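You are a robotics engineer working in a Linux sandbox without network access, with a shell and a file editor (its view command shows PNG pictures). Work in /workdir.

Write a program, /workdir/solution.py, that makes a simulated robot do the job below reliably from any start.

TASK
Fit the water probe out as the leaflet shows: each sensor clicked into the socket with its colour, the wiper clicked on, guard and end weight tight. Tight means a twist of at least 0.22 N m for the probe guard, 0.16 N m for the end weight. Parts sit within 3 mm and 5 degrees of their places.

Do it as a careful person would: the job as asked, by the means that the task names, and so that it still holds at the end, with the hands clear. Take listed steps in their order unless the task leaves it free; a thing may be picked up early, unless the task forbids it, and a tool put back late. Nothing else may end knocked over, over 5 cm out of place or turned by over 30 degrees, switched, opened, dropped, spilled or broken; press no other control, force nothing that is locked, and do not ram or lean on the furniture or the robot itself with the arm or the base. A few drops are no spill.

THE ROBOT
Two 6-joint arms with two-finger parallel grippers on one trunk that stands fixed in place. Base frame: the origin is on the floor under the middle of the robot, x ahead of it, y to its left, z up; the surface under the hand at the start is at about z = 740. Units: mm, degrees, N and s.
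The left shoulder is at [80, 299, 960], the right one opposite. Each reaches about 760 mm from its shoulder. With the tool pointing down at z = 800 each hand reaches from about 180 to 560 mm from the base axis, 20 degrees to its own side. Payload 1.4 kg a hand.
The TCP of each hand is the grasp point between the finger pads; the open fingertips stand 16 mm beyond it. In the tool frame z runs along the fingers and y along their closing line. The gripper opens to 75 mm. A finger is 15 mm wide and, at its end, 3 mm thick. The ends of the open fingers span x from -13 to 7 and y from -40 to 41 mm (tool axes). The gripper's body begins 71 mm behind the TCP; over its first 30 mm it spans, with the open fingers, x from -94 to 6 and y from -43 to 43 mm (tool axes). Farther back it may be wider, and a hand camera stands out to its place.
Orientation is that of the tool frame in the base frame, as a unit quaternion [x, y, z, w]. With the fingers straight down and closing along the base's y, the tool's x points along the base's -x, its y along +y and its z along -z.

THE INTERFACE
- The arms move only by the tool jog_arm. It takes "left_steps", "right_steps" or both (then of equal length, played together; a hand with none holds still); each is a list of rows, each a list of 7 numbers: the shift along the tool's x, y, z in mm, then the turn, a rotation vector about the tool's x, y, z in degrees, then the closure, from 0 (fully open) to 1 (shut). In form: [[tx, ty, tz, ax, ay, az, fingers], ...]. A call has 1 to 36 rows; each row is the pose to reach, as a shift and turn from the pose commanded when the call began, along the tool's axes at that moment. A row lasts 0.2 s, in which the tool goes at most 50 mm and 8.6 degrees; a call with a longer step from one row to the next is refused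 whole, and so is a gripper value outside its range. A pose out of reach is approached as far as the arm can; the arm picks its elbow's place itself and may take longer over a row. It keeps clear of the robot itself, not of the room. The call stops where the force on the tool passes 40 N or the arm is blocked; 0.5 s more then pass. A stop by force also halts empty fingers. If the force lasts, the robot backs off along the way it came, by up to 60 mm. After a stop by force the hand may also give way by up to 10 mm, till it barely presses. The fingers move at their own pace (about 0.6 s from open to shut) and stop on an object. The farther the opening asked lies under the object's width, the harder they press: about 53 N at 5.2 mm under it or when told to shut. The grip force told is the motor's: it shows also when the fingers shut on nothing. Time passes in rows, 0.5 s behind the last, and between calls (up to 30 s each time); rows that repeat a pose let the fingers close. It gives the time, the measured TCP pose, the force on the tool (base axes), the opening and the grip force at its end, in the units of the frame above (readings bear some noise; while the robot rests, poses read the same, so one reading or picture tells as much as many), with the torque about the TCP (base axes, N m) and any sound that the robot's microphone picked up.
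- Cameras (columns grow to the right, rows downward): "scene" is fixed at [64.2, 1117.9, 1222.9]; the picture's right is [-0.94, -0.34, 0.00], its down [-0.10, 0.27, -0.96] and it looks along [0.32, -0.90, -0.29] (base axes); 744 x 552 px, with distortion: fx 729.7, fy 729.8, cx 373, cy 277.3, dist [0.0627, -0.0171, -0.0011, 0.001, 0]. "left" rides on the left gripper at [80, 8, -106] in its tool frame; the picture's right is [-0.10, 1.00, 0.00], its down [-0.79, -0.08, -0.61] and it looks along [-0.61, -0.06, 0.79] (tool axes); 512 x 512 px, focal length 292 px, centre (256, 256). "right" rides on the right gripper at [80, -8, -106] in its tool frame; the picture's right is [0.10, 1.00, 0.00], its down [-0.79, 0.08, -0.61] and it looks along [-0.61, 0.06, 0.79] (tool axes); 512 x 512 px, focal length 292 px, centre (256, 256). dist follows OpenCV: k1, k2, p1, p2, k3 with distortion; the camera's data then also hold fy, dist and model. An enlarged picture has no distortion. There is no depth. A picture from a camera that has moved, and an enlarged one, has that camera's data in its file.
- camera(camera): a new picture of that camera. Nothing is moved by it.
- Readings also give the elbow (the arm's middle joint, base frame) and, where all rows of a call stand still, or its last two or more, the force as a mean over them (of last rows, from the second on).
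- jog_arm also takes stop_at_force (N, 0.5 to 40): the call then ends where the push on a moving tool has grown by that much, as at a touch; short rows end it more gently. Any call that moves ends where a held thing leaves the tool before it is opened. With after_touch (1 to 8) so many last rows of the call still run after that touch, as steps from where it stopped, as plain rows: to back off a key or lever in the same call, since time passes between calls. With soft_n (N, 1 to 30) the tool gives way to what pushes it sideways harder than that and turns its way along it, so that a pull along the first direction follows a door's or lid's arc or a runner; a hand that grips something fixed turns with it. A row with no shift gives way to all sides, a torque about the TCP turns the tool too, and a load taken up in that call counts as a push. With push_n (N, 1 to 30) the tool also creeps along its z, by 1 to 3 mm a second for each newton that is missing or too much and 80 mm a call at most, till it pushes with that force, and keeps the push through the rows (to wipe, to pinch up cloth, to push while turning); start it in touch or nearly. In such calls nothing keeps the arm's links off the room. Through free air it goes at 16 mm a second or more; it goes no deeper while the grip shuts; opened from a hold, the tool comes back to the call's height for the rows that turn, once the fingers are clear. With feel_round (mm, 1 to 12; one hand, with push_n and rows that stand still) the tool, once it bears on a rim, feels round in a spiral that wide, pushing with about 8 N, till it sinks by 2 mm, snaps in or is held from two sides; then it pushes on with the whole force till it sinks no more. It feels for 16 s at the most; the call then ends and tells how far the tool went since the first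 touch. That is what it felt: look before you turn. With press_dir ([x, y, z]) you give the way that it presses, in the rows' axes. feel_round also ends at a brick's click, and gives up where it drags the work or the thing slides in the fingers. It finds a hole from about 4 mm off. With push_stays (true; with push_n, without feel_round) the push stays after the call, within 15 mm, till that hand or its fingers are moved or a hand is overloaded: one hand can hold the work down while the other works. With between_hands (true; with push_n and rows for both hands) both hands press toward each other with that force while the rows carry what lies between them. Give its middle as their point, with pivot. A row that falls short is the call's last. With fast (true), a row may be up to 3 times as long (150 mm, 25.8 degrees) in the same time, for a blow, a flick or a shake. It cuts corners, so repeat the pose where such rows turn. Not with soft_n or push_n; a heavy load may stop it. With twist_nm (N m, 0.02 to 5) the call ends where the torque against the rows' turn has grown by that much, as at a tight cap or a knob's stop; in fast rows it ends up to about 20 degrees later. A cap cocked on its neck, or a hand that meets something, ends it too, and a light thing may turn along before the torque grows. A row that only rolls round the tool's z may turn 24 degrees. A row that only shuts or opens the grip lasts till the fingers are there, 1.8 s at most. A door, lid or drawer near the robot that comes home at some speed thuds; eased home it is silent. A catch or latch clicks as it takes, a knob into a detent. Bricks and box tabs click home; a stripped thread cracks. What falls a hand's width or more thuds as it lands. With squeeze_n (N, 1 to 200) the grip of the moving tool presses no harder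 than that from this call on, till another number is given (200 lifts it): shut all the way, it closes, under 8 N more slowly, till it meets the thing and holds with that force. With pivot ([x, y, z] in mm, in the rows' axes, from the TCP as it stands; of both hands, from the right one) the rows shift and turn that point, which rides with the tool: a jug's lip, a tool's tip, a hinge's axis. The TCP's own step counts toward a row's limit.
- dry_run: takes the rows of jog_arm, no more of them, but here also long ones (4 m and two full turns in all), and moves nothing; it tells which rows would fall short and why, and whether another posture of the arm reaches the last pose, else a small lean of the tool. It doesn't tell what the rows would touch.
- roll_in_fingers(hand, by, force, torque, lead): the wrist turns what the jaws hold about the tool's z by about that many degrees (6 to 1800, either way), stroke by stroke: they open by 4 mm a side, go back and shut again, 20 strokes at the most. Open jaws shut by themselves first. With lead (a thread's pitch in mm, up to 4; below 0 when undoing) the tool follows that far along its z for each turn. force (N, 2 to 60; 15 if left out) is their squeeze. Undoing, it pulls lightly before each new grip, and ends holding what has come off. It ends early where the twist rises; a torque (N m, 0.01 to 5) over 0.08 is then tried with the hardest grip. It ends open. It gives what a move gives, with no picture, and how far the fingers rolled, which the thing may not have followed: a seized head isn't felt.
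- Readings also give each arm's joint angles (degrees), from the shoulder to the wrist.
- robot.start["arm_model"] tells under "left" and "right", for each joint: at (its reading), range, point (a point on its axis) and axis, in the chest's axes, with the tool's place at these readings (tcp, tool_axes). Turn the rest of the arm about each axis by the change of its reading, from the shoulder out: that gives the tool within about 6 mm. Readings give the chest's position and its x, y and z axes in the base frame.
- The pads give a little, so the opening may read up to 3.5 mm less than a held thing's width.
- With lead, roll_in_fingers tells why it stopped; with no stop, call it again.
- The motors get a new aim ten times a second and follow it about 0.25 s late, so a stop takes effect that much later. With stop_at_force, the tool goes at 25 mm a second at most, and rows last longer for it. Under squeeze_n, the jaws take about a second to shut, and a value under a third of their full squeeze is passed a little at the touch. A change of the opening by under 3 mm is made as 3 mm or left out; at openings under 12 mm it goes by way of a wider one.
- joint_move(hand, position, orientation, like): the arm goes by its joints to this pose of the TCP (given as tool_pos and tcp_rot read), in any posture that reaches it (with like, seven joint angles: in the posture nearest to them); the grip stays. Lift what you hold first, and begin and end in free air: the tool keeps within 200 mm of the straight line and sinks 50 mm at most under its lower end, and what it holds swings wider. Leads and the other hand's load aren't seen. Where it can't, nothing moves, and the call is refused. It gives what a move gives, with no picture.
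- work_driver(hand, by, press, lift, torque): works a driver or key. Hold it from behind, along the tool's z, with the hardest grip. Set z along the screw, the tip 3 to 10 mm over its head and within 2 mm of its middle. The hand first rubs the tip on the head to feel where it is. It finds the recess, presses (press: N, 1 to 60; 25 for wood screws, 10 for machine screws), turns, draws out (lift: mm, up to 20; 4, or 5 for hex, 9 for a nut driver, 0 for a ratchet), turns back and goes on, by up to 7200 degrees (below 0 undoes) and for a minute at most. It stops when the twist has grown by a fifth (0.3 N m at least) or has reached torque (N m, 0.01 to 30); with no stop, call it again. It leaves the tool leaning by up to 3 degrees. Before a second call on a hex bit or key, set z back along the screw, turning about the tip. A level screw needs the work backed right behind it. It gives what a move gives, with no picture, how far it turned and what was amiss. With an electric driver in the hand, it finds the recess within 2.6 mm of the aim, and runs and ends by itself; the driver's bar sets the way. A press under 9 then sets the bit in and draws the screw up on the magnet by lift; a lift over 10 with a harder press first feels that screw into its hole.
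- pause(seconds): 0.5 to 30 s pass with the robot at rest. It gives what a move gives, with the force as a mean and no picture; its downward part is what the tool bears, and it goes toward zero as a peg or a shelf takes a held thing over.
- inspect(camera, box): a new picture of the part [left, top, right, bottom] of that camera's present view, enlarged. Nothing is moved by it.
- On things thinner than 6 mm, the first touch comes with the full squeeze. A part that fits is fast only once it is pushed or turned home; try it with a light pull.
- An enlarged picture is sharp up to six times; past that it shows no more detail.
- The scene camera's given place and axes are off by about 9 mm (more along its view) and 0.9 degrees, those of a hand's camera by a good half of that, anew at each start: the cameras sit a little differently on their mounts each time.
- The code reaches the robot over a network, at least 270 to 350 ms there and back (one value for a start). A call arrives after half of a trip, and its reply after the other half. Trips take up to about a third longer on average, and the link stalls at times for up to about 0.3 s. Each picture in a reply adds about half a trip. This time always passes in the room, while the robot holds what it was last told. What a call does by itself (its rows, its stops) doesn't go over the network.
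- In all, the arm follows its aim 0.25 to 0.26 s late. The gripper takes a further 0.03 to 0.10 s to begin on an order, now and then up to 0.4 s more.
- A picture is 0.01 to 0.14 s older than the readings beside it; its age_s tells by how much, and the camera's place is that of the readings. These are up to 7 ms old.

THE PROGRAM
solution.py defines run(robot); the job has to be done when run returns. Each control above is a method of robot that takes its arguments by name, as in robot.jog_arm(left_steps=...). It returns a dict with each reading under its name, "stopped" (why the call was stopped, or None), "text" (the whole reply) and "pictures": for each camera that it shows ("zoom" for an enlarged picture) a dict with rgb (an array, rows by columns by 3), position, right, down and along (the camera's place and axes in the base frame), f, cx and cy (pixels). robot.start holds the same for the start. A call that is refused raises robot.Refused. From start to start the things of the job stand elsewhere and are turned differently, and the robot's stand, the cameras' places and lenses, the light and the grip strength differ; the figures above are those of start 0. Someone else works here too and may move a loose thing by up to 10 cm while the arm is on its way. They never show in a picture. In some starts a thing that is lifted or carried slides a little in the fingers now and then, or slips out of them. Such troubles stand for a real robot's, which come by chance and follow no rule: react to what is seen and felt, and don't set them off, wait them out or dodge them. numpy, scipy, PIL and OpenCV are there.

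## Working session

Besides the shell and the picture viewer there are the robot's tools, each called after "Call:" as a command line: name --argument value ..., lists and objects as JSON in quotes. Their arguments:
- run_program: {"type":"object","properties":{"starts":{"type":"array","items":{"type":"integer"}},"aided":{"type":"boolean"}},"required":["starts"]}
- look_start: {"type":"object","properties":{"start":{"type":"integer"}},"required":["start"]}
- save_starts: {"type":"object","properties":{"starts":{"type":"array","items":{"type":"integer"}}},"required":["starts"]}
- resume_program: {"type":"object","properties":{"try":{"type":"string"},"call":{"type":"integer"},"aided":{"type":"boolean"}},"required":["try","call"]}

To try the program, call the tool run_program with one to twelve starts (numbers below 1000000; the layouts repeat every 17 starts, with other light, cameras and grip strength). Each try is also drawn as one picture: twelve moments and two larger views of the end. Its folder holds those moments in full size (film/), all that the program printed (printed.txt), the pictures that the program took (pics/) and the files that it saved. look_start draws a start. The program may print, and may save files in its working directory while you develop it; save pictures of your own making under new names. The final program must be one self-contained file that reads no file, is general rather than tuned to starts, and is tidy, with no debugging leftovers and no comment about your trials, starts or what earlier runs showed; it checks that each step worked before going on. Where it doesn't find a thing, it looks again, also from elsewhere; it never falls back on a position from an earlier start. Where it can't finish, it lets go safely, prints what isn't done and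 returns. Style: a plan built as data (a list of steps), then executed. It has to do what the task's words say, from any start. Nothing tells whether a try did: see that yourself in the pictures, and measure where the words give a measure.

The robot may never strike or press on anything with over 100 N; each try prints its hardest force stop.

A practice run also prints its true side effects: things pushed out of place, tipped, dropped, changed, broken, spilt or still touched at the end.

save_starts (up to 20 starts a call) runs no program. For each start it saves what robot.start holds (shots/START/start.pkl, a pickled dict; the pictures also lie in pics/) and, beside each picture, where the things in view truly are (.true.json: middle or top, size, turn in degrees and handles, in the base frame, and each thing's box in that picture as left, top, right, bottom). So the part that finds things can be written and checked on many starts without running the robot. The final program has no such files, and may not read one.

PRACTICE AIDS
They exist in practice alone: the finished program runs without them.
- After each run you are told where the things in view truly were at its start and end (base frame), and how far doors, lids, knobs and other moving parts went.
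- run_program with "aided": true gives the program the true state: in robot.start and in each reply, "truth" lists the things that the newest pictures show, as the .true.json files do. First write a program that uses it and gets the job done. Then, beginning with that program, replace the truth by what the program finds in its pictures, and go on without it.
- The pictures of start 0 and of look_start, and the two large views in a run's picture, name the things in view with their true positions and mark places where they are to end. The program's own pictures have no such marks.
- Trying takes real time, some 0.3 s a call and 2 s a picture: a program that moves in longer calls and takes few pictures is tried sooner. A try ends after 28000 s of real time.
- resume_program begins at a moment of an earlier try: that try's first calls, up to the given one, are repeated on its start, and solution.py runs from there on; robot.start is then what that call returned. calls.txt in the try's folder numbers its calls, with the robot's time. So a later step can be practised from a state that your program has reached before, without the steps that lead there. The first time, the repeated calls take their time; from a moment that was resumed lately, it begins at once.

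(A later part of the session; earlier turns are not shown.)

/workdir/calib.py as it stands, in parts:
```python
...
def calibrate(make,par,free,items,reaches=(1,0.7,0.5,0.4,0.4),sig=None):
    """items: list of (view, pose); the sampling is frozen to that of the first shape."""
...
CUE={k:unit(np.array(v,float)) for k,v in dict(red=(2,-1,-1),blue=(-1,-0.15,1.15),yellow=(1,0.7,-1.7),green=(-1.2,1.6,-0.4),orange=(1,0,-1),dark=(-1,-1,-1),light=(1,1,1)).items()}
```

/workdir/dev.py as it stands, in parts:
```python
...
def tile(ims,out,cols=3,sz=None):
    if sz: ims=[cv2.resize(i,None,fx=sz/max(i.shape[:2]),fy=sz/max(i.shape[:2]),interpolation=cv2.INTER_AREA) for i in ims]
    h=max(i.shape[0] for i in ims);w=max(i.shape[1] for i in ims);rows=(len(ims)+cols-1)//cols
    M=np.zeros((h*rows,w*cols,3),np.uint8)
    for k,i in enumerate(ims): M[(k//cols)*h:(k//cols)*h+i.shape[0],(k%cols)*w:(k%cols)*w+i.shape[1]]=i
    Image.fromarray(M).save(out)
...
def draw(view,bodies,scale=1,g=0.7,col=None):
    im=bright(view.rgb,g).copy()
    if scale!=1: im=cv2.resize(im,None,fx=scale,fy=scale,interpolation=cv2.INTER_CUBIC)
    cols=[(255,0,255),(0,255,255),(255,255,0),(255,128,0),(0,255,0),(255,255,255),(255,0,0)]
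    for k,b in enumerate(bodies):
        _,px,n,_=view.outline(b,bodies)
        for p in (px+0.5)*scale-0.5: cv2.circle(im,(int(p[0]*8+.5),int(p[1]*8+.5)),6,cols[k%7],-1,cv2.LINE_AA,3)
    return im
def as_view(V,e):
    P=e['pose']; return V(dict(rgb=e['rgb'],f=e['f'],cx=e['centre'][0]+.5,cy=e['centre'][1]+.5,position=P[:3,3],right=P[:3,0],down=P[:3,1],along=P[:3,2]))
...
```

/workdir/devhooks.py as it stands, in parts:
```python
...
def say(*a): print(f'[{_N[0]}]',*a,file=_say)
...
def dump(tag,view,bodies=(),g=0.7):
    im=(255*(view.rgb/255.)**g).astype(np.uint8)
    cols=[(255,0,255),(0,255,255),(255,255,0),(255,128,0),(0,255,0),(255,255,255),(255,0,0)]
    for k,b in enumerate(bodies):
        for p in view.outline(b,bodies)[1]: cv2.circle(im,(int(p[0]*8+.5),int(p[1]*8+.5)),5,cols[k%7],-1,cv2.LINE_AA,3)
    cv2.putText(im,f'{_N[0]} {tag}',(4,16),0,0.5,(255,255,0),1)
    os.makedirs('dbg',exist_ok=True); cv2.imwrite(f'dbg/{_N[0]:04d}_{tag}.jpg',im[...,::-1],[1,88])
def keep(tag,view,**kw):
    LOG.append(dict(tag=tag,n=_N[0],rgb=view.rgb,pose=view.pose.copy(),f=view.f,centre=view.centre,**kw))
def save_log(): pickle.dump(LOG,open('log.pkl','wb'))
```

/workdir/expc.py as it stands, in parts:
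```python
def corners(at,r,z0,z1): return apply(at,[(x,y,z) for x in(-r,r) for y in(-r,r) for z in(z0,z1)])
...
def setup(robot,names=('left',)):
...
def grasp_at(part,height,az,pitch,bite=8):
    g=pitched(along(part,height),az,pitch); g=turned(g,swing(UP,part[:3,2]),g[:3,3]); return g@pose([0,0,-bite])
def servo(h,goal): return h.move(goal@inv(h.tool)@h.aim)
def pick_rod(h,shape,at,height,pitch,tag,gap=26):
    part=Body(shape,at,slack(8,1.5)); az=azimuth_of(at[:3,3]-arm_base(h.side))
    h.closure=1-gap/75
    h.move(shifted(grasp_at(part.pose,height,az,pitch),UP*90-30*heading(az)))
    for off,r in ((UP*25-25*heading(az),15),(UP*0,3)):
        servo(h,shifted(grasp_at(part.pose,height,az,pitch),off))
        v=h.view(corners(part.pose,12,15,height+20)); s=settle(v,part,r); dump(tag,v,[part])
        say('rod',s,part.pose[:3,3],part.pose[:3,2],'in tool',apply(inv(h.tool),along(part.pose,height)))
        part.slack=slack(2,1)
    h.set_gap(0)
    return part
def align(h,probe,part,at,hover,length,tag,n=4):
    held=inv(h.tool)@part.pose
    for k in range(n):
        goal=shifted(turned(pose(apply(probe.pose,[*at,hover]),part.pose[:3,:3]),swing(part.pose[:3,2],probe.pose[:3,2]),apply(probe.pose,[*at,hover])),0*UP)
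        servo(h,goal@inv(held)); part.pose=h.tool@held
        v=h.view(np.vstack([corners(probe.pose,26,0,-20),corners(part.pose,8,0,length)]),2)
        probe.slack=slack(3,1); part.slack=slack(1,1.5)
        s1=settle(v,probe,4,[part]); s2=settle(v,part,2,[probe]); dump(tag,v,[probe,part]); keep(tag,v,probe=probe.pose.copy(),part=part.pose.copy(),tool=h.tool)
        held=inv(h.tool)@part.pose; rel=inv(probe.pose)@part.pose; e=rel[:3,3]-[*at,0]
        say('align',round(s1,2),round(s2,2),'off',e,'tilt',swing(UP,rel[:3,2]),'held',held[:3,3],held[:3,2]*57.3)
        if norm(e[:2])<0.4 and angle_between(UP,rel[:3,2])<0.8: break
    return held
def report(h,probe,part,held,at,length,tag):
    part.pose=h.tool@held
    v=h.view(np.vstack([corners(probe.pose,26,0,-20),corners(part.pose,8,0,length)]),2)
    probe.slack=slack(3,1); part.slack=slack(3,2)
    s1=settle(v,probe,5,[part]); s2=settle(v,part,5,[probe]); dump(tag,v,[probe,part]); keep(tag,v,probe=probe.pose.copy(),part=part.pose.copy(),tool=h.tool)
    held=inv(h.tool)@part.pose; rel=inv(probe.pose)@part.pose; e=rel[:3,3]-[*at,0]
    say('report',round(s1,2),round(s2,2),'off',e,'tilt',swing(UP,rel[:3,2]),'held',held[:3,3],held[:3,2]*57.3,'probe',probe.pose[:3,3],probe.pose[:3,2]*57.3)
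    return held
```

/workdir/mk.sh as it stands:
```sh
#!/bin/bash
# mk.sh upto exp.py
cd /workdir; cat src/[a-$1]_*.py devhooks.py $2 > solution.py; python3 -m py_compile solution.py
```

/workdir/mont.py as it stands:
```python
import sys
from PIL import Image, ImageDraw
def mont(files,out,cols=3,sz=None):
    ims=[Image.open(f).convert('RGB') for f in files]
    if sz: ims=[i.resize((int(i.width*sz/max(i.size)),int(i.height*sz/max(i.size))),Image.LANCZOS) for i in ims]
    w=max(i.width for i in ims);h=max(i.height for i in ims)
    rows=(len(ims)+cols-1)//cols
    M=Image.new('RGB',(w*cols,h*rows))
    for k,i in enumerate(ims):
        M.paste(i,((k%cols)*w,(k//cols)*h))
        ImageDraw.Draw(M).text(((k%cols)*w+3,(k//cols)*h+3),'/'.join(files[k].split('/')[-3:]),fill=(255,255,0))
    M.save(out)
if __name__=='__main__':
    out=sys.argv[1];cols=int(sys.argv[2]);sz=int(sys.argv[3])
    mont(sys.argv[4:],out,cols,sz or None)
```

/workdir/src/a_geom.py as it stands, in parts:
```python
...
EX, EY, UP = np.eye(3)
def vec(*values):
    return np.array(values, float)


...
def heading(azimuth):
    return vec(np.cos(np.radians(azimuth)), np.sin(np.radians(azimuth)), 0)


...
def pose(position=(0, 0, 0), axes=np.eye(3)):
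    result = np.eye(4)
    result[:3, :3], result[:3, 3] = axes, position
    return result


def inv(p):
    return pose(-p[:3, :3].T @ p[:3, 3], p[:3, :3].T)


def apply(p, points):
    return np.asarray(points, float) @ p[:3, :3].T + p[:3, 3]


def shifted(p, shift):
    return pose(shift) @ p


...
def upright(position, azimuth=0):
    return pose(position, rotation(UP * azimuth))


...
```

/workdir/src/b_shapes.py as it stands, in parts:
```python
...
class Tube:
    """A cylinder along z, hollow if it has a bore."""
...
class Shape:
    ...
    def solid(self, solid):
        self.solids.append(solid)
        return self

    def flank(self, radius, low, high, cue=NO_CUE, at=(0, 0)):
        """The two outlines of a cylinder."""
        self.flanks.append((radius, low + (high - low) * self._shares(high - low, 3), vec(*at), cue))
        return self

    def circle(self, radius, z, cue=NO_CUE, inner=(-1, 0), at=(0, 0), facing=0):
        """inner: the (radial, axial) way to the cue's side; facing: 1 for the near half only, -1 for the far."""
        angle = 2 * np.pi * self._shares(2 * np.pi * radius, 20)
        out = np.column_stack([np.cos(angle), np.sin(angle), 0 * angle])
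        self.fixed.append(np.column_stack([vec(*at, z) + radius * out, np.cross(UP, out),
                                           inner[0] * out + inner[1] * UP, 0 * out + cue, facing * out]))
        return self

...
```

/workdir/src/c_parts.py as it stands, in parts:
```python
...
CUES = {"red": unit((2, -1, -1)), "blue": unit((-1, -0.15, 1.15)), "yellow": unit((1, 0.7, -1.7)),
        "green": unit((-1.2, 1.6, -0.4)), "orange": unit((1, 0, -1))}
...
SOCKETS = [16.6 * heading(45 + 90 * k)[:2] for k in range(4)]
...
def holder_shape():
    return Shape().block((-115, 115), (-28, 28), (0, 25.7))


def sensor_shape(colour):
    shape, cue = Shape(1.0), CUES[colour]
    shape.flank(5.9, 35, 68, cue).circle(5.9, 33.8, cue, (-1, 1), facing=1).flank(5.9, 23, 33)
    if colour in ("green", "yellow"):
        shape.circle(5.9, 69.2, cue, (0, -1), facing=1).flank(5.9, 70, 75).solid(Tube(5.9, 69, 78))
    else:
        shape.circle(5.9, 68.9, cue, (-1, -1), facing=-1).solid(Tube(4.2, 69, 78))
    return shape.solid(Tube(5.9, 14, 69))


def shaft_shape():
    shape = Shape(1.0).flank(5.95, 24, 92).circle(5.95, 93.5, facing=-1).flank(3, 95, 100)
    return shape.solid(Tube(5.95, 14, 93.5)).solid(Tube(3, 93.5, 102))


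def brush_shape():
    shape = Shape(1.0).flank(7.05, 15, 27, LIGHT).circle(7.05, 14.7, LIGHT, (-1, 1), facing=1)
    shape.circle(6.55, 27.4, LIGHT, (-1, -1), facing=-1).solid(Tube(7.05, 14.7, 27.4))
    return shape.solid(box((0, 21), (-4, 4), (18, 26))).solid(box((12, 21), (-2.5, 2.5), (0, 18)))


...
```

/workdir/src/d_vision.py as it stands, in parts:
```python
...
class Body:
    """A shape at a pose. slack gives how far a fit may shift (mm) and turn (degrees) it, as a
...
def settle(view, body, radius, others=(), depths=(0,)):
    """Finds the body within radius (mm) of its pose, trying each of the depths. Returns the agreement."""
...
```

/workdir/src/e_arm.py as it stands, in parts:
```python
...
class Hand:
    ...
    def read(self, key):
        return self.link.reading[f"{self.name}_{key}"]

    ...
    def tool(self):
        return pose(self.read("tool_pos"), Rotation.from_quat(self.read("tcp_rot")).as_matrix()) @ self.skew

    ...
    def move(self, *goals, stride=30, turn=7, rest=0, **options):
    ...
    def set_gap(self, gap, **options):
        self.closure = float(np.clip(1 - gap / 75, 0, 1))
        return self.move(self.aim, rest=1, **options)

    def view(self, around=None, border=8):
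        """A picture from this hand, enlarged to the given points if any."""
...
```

Call:
run_program --starts '[0]' --aided true

```text
start 0: the program ran to its end; ended at 48 s after 39 calls; force stops 0; side effects: wj oxygen is still touched; picture: runs/006_start0/film.png
truly, at the start (base frame, mm): bumper ring middle [564.0, 150.0, 745.0], turned 98.0 degrees; green oxygen sensor middle [425.0, 318.0, 783.0], turned -117.0 degrees; blue acidity sensor middle [409.0, 286.0, 783.0], turned -117.0 degrees; yellow turbidity sensor middle [392.0, 254.0, 783.0], turned -117.0 degrees; red conductivity sensor middle [376.0, 222.0, 783.0], turned -117.0 degrees; wiper shaft middle [360.0, 190.0, 795.0], turned -117.0 degrees; wiper brush middle [338.0, 148.0, 780.0], turned -117.0 degrees; probe guard middle [497.0, -343.0, 769.0], turned -101.0 degrees; end weight middle [432.0, -19.0, 750.0], turned 49.0 degrees; sensor holder middle [382.0, 234.0, 765.0], turned -117.0 degrees; funnel lid middle [535.0, 505.0, 753.0], turned -90.0 degrees; silicone bung middle [470.0, 565.0, 753.0], turned -90.0 degrees
truly, at the end (base frame, mm): bumper ring middle [564.0, 150.0, 745.0], turned 98.0 degrees; green oxygen sensor middle [521.0, -2.0, 878.0], turned -153.0 degrees; blue acidity sensor middle [409.0, 286.0, 783.0], turned -117.0 degrees; yellow turbidity sensor middle [392.0, 254.0, 783.0], turned -117.0 degrees; red conductivity sensor middle [376.0, 222.0, 783.0], turned -117.0 degrees; wiper shaft middle [360.0, 190.0, 795.0], turned -117.0 degrees; wiper brush middle [338.0, 148.0, 780.0], turned -117.0 degrees; probe guard middle [497.0, -343.0, 769.0], turned -101.0 degrees; end weight middle [432.0, -19.0, 750.0], turned 49.0 degrees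; probe leaflet middle [806.0, -15.0, 873.0], turned -101.0 degrees; sensor holder middle [382.0, 234.0, 765.0], turned -117.0 degrees
```

```bash
cd /workdir; D=$(ls -d runs/* | tail -1); tail -n +3 $D/say.txt | cut -c1-230; python3 mont.py tmp/a.png 4 480 $(ls $D/dbg/* | head -12)
```

```text
[3] mount 1.0 [ 5.99  0.1  -5.31] [ 0.07  0.09 -0.03]
[4]   l t7.3 [427.   65.1 939.9] n10 err [-0.83  1.1  -0.1 ] [-0.13  0.15  0.19] F[-7.9, 4.6, -1.5] T[-0.07, 0.01, -0.04] gap 75.0/0.0  
[5] probe 0.912639405204461 [513.27  13.28 849.03] [ 0. -0.  1.] skew [ 0.01 -0.33 -0.  ]
[6]   l t10.2 [499.6  39.1 930.2] n7 err [-1.01  1.35  0.2 ] [0.23 0.1  0.16] F[-2.7, 0.6, -2.2] T[0.04, -0.05, 0.1] gap 75.0/0.2  
[7] probe 0.9373297002724795 [511.24  10.7  848.03] [ 0.01 -0.01  1.  ] skew [0.9  0.07 2.27]
[8]   l t13.8 [482.1   8.7 930.2] n11 err [ 0.08 -0.09  0.2 ] [ 0.26 -0.24 -0.53] F[-2.1, 4.2, 2.1] T[-0.09, -0.04, -0.09] gap 75.0/0.1  
[9] probe 0.8867924528301887 [511.91  10.23 851.09] [-0.   -0.01  1.  ] skew [0.55 0.12 2.53]
[10]   l t17.6 [389.1 316.2 905.5] n11 err [ 0.   -0.03  0.15] [ 0.05 -0.14  0.07] F[-5.2, -0.8, -0.9] T[0.02, -0.05, 0.07] gap 26.2/0.0  
[11]   l t19.0 [393.2 317.2 840.3] n3 err [-0.89  0.69  0.09] [0.08 0.07 0.14] F[0.6, -0.9, 3.4] T[0.0, 0.12, 0.05] gap 26.2/0.0  
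[12] rod 0.9626865671641791 [425.84 320.43 740.38] [ 0.01 -0.01  1.  ] in tool [ 2.88  0.67 47.32]
[13]   l t20.8 [419.7 318.6 811. ] n2 err [-1.52  0.09 -0.65] [-0.29  0.22  0.24] F[-2.9, 0.9, -0.5] T[-0.03, -0.04, -0.02] gap 26.2/0.0  
[14] rod 0.9694656488549618 [426.32 318.44 740.37] [ 0.01 -0.01  1.  ] in tool [-1.48 -1.5   8.47]
[15]   l t23.0 [420.4 317.9 811.3] n2 err [-0.82 -0.61 -0.35] [ 0.03 -0.13  0.13] F[-2.0, 0.4, -0.5] T[-0.06, -0.1, -0.01] gap 11.0/53.1  
[16]   l t24.8 [420.1 318.3 859.8] n5 err [-1.12 -0.21 -1.85] [0.12 0.08 0.17] F[3.3, 0.7, -4.0] T[-0.01, -0.1, -0.04] gap 11.0/53.4  
[17]   l t26.2 [420.3 318.  950.4] n3 err [-0.92 -0.51 -1.25] [0.22 0.24 0.22] F[-2.5, 0.5, -3.8] T[0.0, -0.11, -0.06] gap 11.0/53.1  
[18] 1.0
[19]   l t30.0 [518.9   2.6 947.6] n12 err [0.29 1.19 0.27] [-0.07  0.16  0.27] F[-6.5, 4.0, -1.4] T[-0.06, -0.06, 0.02] gap 11.0/53.1  
[20]   l t31.0 [517.2   0.7 926.8] n1 err [-0.39  0.7   0.6 ] [0.01 0.11 0.15] F[0.5, 0.0, 1.8] T[0.02, 0.12, -0.03] gap 11.0/53.1  
[21] align 0.93 1.0 off [ 0.78 -0.3   6.82] tilt [ 0.33 -0.46  0.  ] held [48.12 -0.2  52.16] [-43.1    0.14 -37.76]
[22]   l t32.7 [516.4   0.4 923.5] n1 err [-0.49  0.6  -0.83] [0.33 0.33 0.09] F[3.2, -1.0, 0.2] T[-0.01, 0.08, -0.03] gap 11.0/52.8  
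[23] align 0.89 1.0 off [0.61 0.04 2.83] tilt [ 0.31 -0.46  0.  ] held [48.16 -0.23 52.26] [-43.27   0.14 -37.56]
[24]   l t34.4 [516.1   0.6 925. ] n1 err [-0.43  0.85 -1.44] [0.34 0.13 0.22] F[4.7, -2.3, -0.1] T[-0.02, 0.02, 0.01] gap 11.0/53.0  
[25] align 0.91 0.99 off [0.03 0.15 4.3 ] tilt [ 0.09 -0.15  0.  ] held [48.19 -0.27 52.29] [-43.43   0.22 -37.38]
[26]   l t36.1 [516.2   1.1 922.1] n2 err [-0.33  1.35 -0.34] [0.31 0.03 0.23] F[2.4, -2.4, 1.3] T[0.03, 0.04, 0.01] gap 11.0/52.5  
[27] report 0.88 0.99 off [0.06 0.25 1.83] tilt [ 0.11 -0.21  0.  ] held [48.3  -0.25 52.21] [-43.6    0.18 -37.18] probe [511.4    9.04 849.69] [ 0.15 -0.46 57.3 ]
[28]   l t38.0 [515.9   1.1 918.8] n2 err [-0.63  1.35  0.36] [ 0.23 -0.1   0.32] F[2.5, -1.6, 1.8] T[0.03, 0.06, 0.0] gap 11.0/52.8  
[29] report 0.87 1.0 off [ 0.14  0.38 -1.65] tilt [ 0.14 -0.26  0.  ] held [48.29 -0.23 52.37] [-43.67   0.12 -37.09] probe [511.49   8.76 849.77] [ 0.05 -0.44 57.3 ]
[30]   l t39.9 [515.9   0.3 915.5] n2 err [-0.63  0.55  1.06] [ 0.17 -0.09  0.17] F[-2.1, 0.6, 2.0] T[0.05, 0.06, 0.0] gap 11.0/53.1  
[31] report 0.88 1.0 off [-0.09  0.11 -4.49] tilt [ 0.24 -0.2   0.  ] held [48.48 -0.25 51.98] [-43.8    0.17 -36.94] probe [510.88   8.33 849.46] [ 0.15 -0.51 57.3 ]
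[32]   l t41.7 [516.1   0.9 911.3] n2 err [-0.43  1.15  0.86] [ 0.1  -0.17  0.29] F[1.3, -0.5, 1.9] T[0.02, 0.07, 0.03] gap 11.0/53.2  
[33] report 0.89 0.98 off [-0.12  0.13 -8.85] tilt [ 0.29 -0.23  0.  ] held [48.53 -0.29 51.97] [-43.9    0.24 -36.82] probe [511.16   8.83 849.59] [ 0.18 -0.43 57.3 ]
[34]   l t43.5 [516.5   0.5 909.2] n2 err [-0.03  0.75  2.76] [ 0.   -0.31  0.13] F[3.1, -1.5, 4.0] T[0.13, 0.22, -0.01] gap 11.0/52.9  
[35] report 0.91 1.0 off [ -0.4   -0.07 -10.93] tilt [ 0.32 -0.17  0.  ] held [48.67 -0.28 51.8 ] [-43.99   0.25 -36.72] probe [511.36   8.7  849.59] [ 0.14 -0.46 57.3 ]
[36]   l t45.3 [516.2   0.2 907.7] n2 err [-0.33  0.45  5.26] [ 0.03 -0.42  0.29] F[-0.3, 0.9, 10.2] T[0.25, 0.34, 0.01] gap 11.0/52.7  
[37] report 0.91 0.99 off [ -0.52  -0.23 -11.08] tilt [ 0.2  -0.18  0.  ] held [48.66 -0.3  51.88] [-44.05   0.23 -36.65] probe [511.09   8.48 848.25] [ 0.22 -0.54 57.3 ]
[38]   l t47.2 [516.3   1.  906.7] n2 err [-0.23  1.25  8.26] [-0.11 -0.54  0.23] F[-4.8, 3.7, 13.9] T[0.34, 0.54, 0.02] gap 11.0/53.5  
[39] report 0.91 1.0 off [ -0.64  -0.38 -11.04] tilt [-0.14  0.09  0.  ] held [48.68 -0.3  51.75] [-43.98   0.26 -36.72] probe [511.11   9.26 847.34] [ 0.37 -0.59 57.3 ]
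```

View /workdir/tmp/a.png

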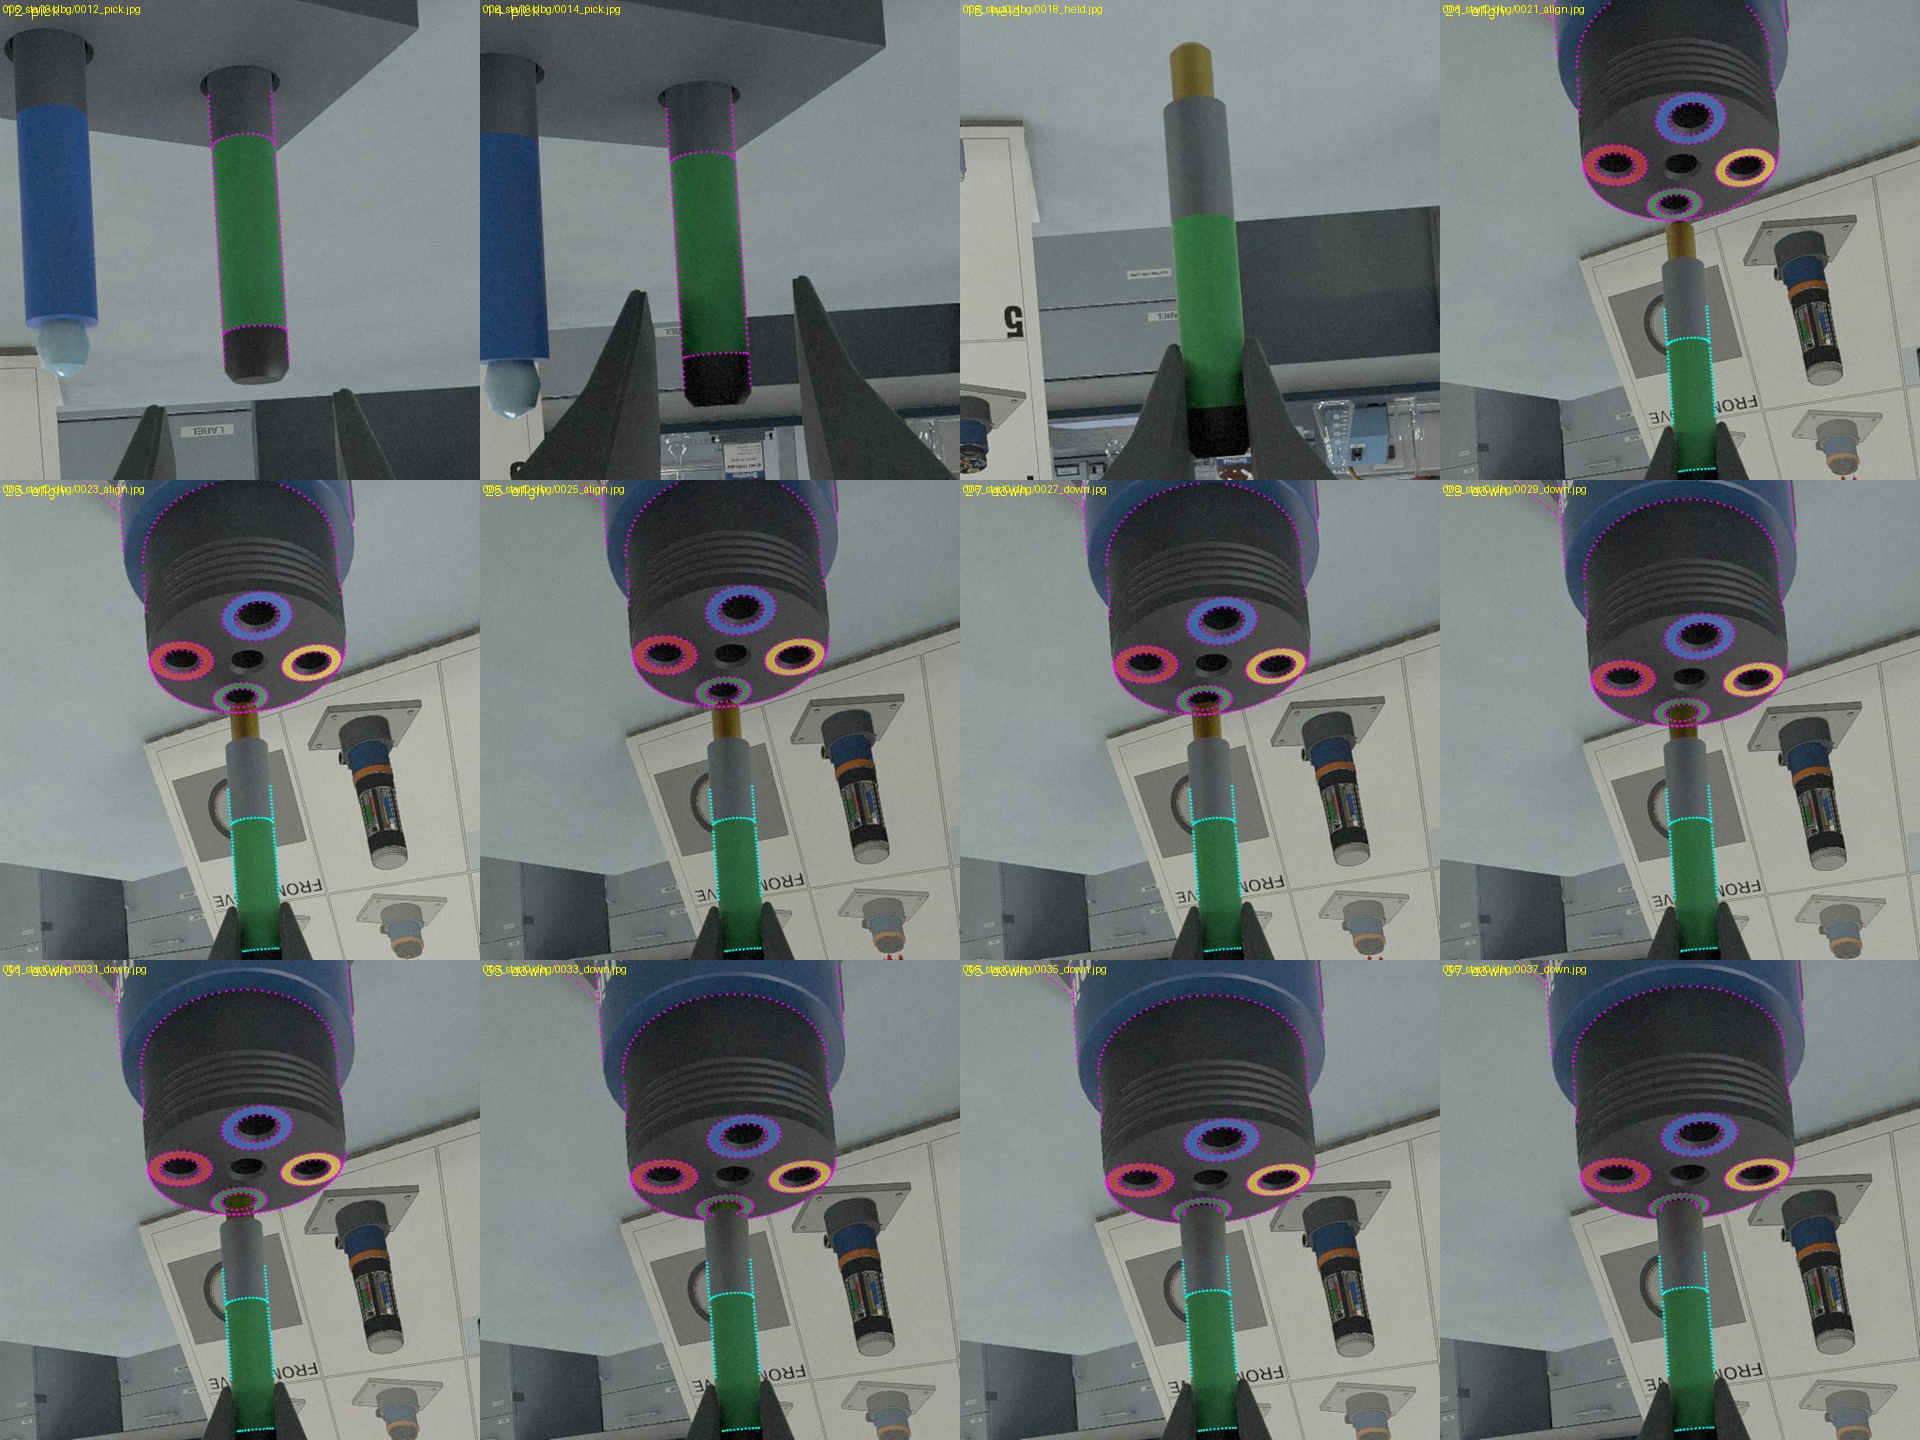

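```bash
cd /workdir; python3 - <<'EOF'
from calib import *
L=pickle.load(open('runs/006_start0/log.pkl','rb'))
def make(p):
    s=Shape(.7); cue=CUE['green']
    s.flank(p['r'],35,68,cue).circle(p['r'],33.8,cue,(-1,1),facing=1).circle(p['r'],69.2,cue,(0,-1),facing=1).flank(p['r'],p['z']+1,33).circle(p['r'],p['z'],inner=(-1,1),facing=1).solid(Tube(p['r'],p['z'],69))
    s.flank(p['rp'],p['c']+.3,p['z']-1,CUE['yellow']).circle(p['rt'],p['zt'],CUE['yellow'],(-1,1),facing=1).solid(Tube(p['rp'],p['c'],p['z']))
    return s
items=[(as_view(View,e),e['part']) for e in L[:4]]
par=dict(r=5.9,z=13,rp=3.7,c=2,rt=2.4,zt=0)
par2,poses=calibrate(make,par,['r','z','rp','rt','zt'],items,(1,1,.7,.5,.4,.3))
print([ (inv(a[1])@b)[:3,3] for a,b in zip(items,poses)])
tile([draw(items[0][0],[Body(make(par2),poses[0])],2)[:400,300:700]],'tmp/a.png',1)
EOF
python3 - <<'EOF'
s=open('/workdir/src/c_parts.py').read()
s=s.replace('''def sensor_shape(colour):
    shape, cue = Shape(1.0), CUES[colour]
    shape.flank(5.9, 35, 68, cue).circle(5.9, 33.8, cue, (-1, 1), facing=1).flank(5.9, 23, 33)''','''def plug_shape():
    """The brass plug at the foot of a sensor or of the wiper shaft."""
    shape = Shape(1.0).flank(3.7, 2.3, 12, CUES["yellow"]).circle(2.4, 0, CUES["yellow"], (-1, 1), facing=1)
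    return shape.circle(5.9, 13, inner=(-1, 1), facing=1).solid(Tube(3.7, 2, 13))


def sensor_shape(colour):
    shape, cue = plug_shape(), CUES[colour]
    shape.flank(5.9, 35, 68, cue).circle(5.9, 33.8, cue, (-1, 1), facing=1).flank(5.9, 14, 33)''')
s=s.replace('Tube(5.9, 14, 69)','Tube(5.9, 13, 69)').replace('Shape(1.0).flank(5.95, 24, 92)','plug_shape().flank(5.95, 14, 92)').replace('Tube(5.95, 14, 93.5)','Tube(5.95, 13, 93.5)')
open('/workdir/src/c_parts.py','w').write(s)
s=open('/workdir/expc.py').read()
s=s.replace("s=settle(v,part,r); dump(tag,v,[part])","s=settle(v,part,r,[Body(holder_shape(),shifted(part.pose,-4*UP))] if height>40 else []); dump(tag,v,[part]); keep(tag,v,part=part.pose.copy())")
s=s.replace("def pick_rod(h,shape,at,height,pitch,tag,gap=26):","def pick_rod(h,shape,at,height,pitch,tag,gap=26,bite=8):").replace("grasp_at(part.pose,height,az,pitch)","grasp_at(part.pose,height,az,pitch,bite)")
s=s.replace("def align(h,probe,part,at,hover,length,tag,n=4):","def align(h,probe,part,at,hover,length,tag,n=4,others=[]):").replace("def report(h,probe,part,held,at,length,tag):","def report(h,probe,part,held,at,length,tag,others=[]):")
s=s.replace("[part]); s2=settle(v,part,2,[probe])","[part]+others); s2=settle(v,part,2,[probe]+others)").replace("[part]); s2=settle(v,part,5,[probe])","[part]+others); s2=settle(v,part,5,[probe]+others)")
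s=s.replace("v=h.view(np.vstack([corners(probe.pose,26,0,-20),corners(part.pose,8,0,length)]),2)","v=h.view(np.vstack([corners(probe.pose,26,0,-20),corners(part.pose,8,0,length)]),2); others=[Body(o.shape,probe.pose@o.rel) for o in FITTED]")
s+="\nFITTED=[]\n"
open('/workdir/expc.py','w').write(s)
EOF
cat > exp5.py <<'EOF'
def run(robot):
    L,T,probe=setup(robot); h=L.hands[0]
    for name,k in (('green oxygen sensor',2),('red conductivity sensor',1),('yellow turbidity sensor',3),('blue acidity sensor',0),('wiper shaft',None)):
        t=T[name]; H=66 if k is not None else 87
        part=pick_rod(h,sensor_shape(name.split()[0]) if k is not None else shaft_shape(),upright([*t['centre'][:2],742]),H,48,'pick')
        held=inv(h.tool)@part.pose
        h.move(shifted(h.aim,UP*50),stride=10); h.move(shifted(h.aim,UP*130)); part.pose=h.tool@held
        v=h.view(corners(part.pose,8,0,78)); say(settle(v,part,3)); dump('held',v,[part]); keep('held',v,part=part.pose.copy()); held=inv(h.tool)@part.pose
        at=SOCKETS[k] if k is not None else vec(0,0); az=-12
        h.move(grasp_at(upright(apply(probe.pose,[*at,80])),H,az,48)); part.pose=h.tool@held
        held=align(h,probe,part,at,5 if k is not None else 72,70,'align')
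        if k is None:
            for hv in (45,25,5): held=align(h,probe,part,at,hv,70,'align',2)
        h.move(shifted(h.aim,-UP*17),stride=3)
        held=report(h,probe,part,held,at,70,'down')
        for i in range(8):
            st=h.move(shifted(h.aim,-UP*4),stride=1)
            if st or 'click' in L.reading['text']: break
        held=report(h,probe,part,held,at,70,'down')
        h.move(h.tool); h.set_gap(17); h.move(h.aim@pose([-14,0,-22]),stride=8); h.move(shifted(h.aim,UP*40))
        part.rel=pose([*at,-13]); FITTED.append(part)
    t=T['wiper brush']; hub=vec(*t['centre'][:2],766)-7*heading(t['yaw'])
    part=pick_rod(h,brush_shape(),upright(hub,t['yaw']),22,40,'pick',gap=60,bite=10)
    save_log()
EOF
cat expc.py exp5.py > tmp/e.py; ./mk.sh e tmp/e.py
```

```text
{'r': 5.86, 'z': 11.66, 'rp': 3.77, 'c': 2.0, 'rt': 3.38, 'zt': 0.43}
[array([-1.93, -0.04,  1.04]), array([-0.43,  0.11, -0.02]), array([-0.47,  0.1 ,  0.  ]), array([-0.35,  0.16,  0.03])]
```

Call:
run_program --starts '[0]' --aided true

```text
start 0: the program ran to its end; ended at 247 s after 188 calls; force stops 2, the hardest at 44 N; side effects: wj acidity on the floor; wj wiper brush is still touched; picture: runs/007_start0/film.png
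truly, at the start (base frame, mm): bumper ring middle [564.0, 150.0, 745.0], turned 98.0 degrees; green oxygen sensor middle [425.0, 318.0, 783.0], turned -117.0 degrees; blue acidity sensor middle [409.0, 286.0, 783.0], turned -117.0 degrees; yellow turbidity sensor middle [392.0, 254.0, 783.0], turned -117.0 degrees; red conductivity sensor middle [376.0, 222.0, 783.0], turned -117.0 degrees; wiper shaft middle [360.0, 190.0, 795.0], turned -117.0 degrees; wiper brush middle [338.0, 148.0, 780.0], turned -117.0 degrees; probe guard middle [497.0, -343.0, 769.0], turned -101.0 degrees; end weight middle [432.0, -19.0, 750.0], turned 49.0 degrees; sensor holder middle [382.0, 234.0, 765.0], turned -117.0 degrees; funnel lid middle [535.0, 505.0, 753.0], turned -90.0 degrees; silicone bung middle [470.0, 565.0, 753.0], turned -90.0 degrees
truly, at the end (base frame, mm): bumper ring middle [564.0, 150.0, 745.0], turned 98.0 degrees; green oxygen sensor middle [522.0, -2.0, 877.0], turned -134.0 degrees; blue acidity sensor middle [77.0, -365.0, 6.0], turned -127.0 degrees; yellow turbidity sensor middle [522.0, 22.0, 878.0], turned -118.0 degrees; red conductivity sensor middle [427.0, -137.0, 746.0], turned -10.0 degrees; wiper shaft middle [510.0, 10.0, 890.0], turned -114.0 degrees; wiper brush middle [340.0, 151.0, 780.0], turned -118.0 degrees; probe guard middle [497.0, -343.0, 769.0], turned -101.0 degrees; end weight middle [432.0, -19.0, 750.0], turned 49.0 degrees; sensor holder middle [384.0, 237.0, 765.0], turned -117.0 degrees; funnel lid middle [535.0, 505.0, 753.0], turned -90.0 degrees; silicone bung middle [470.0, 565.0, 753.0], turned -90.0 degrees
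```

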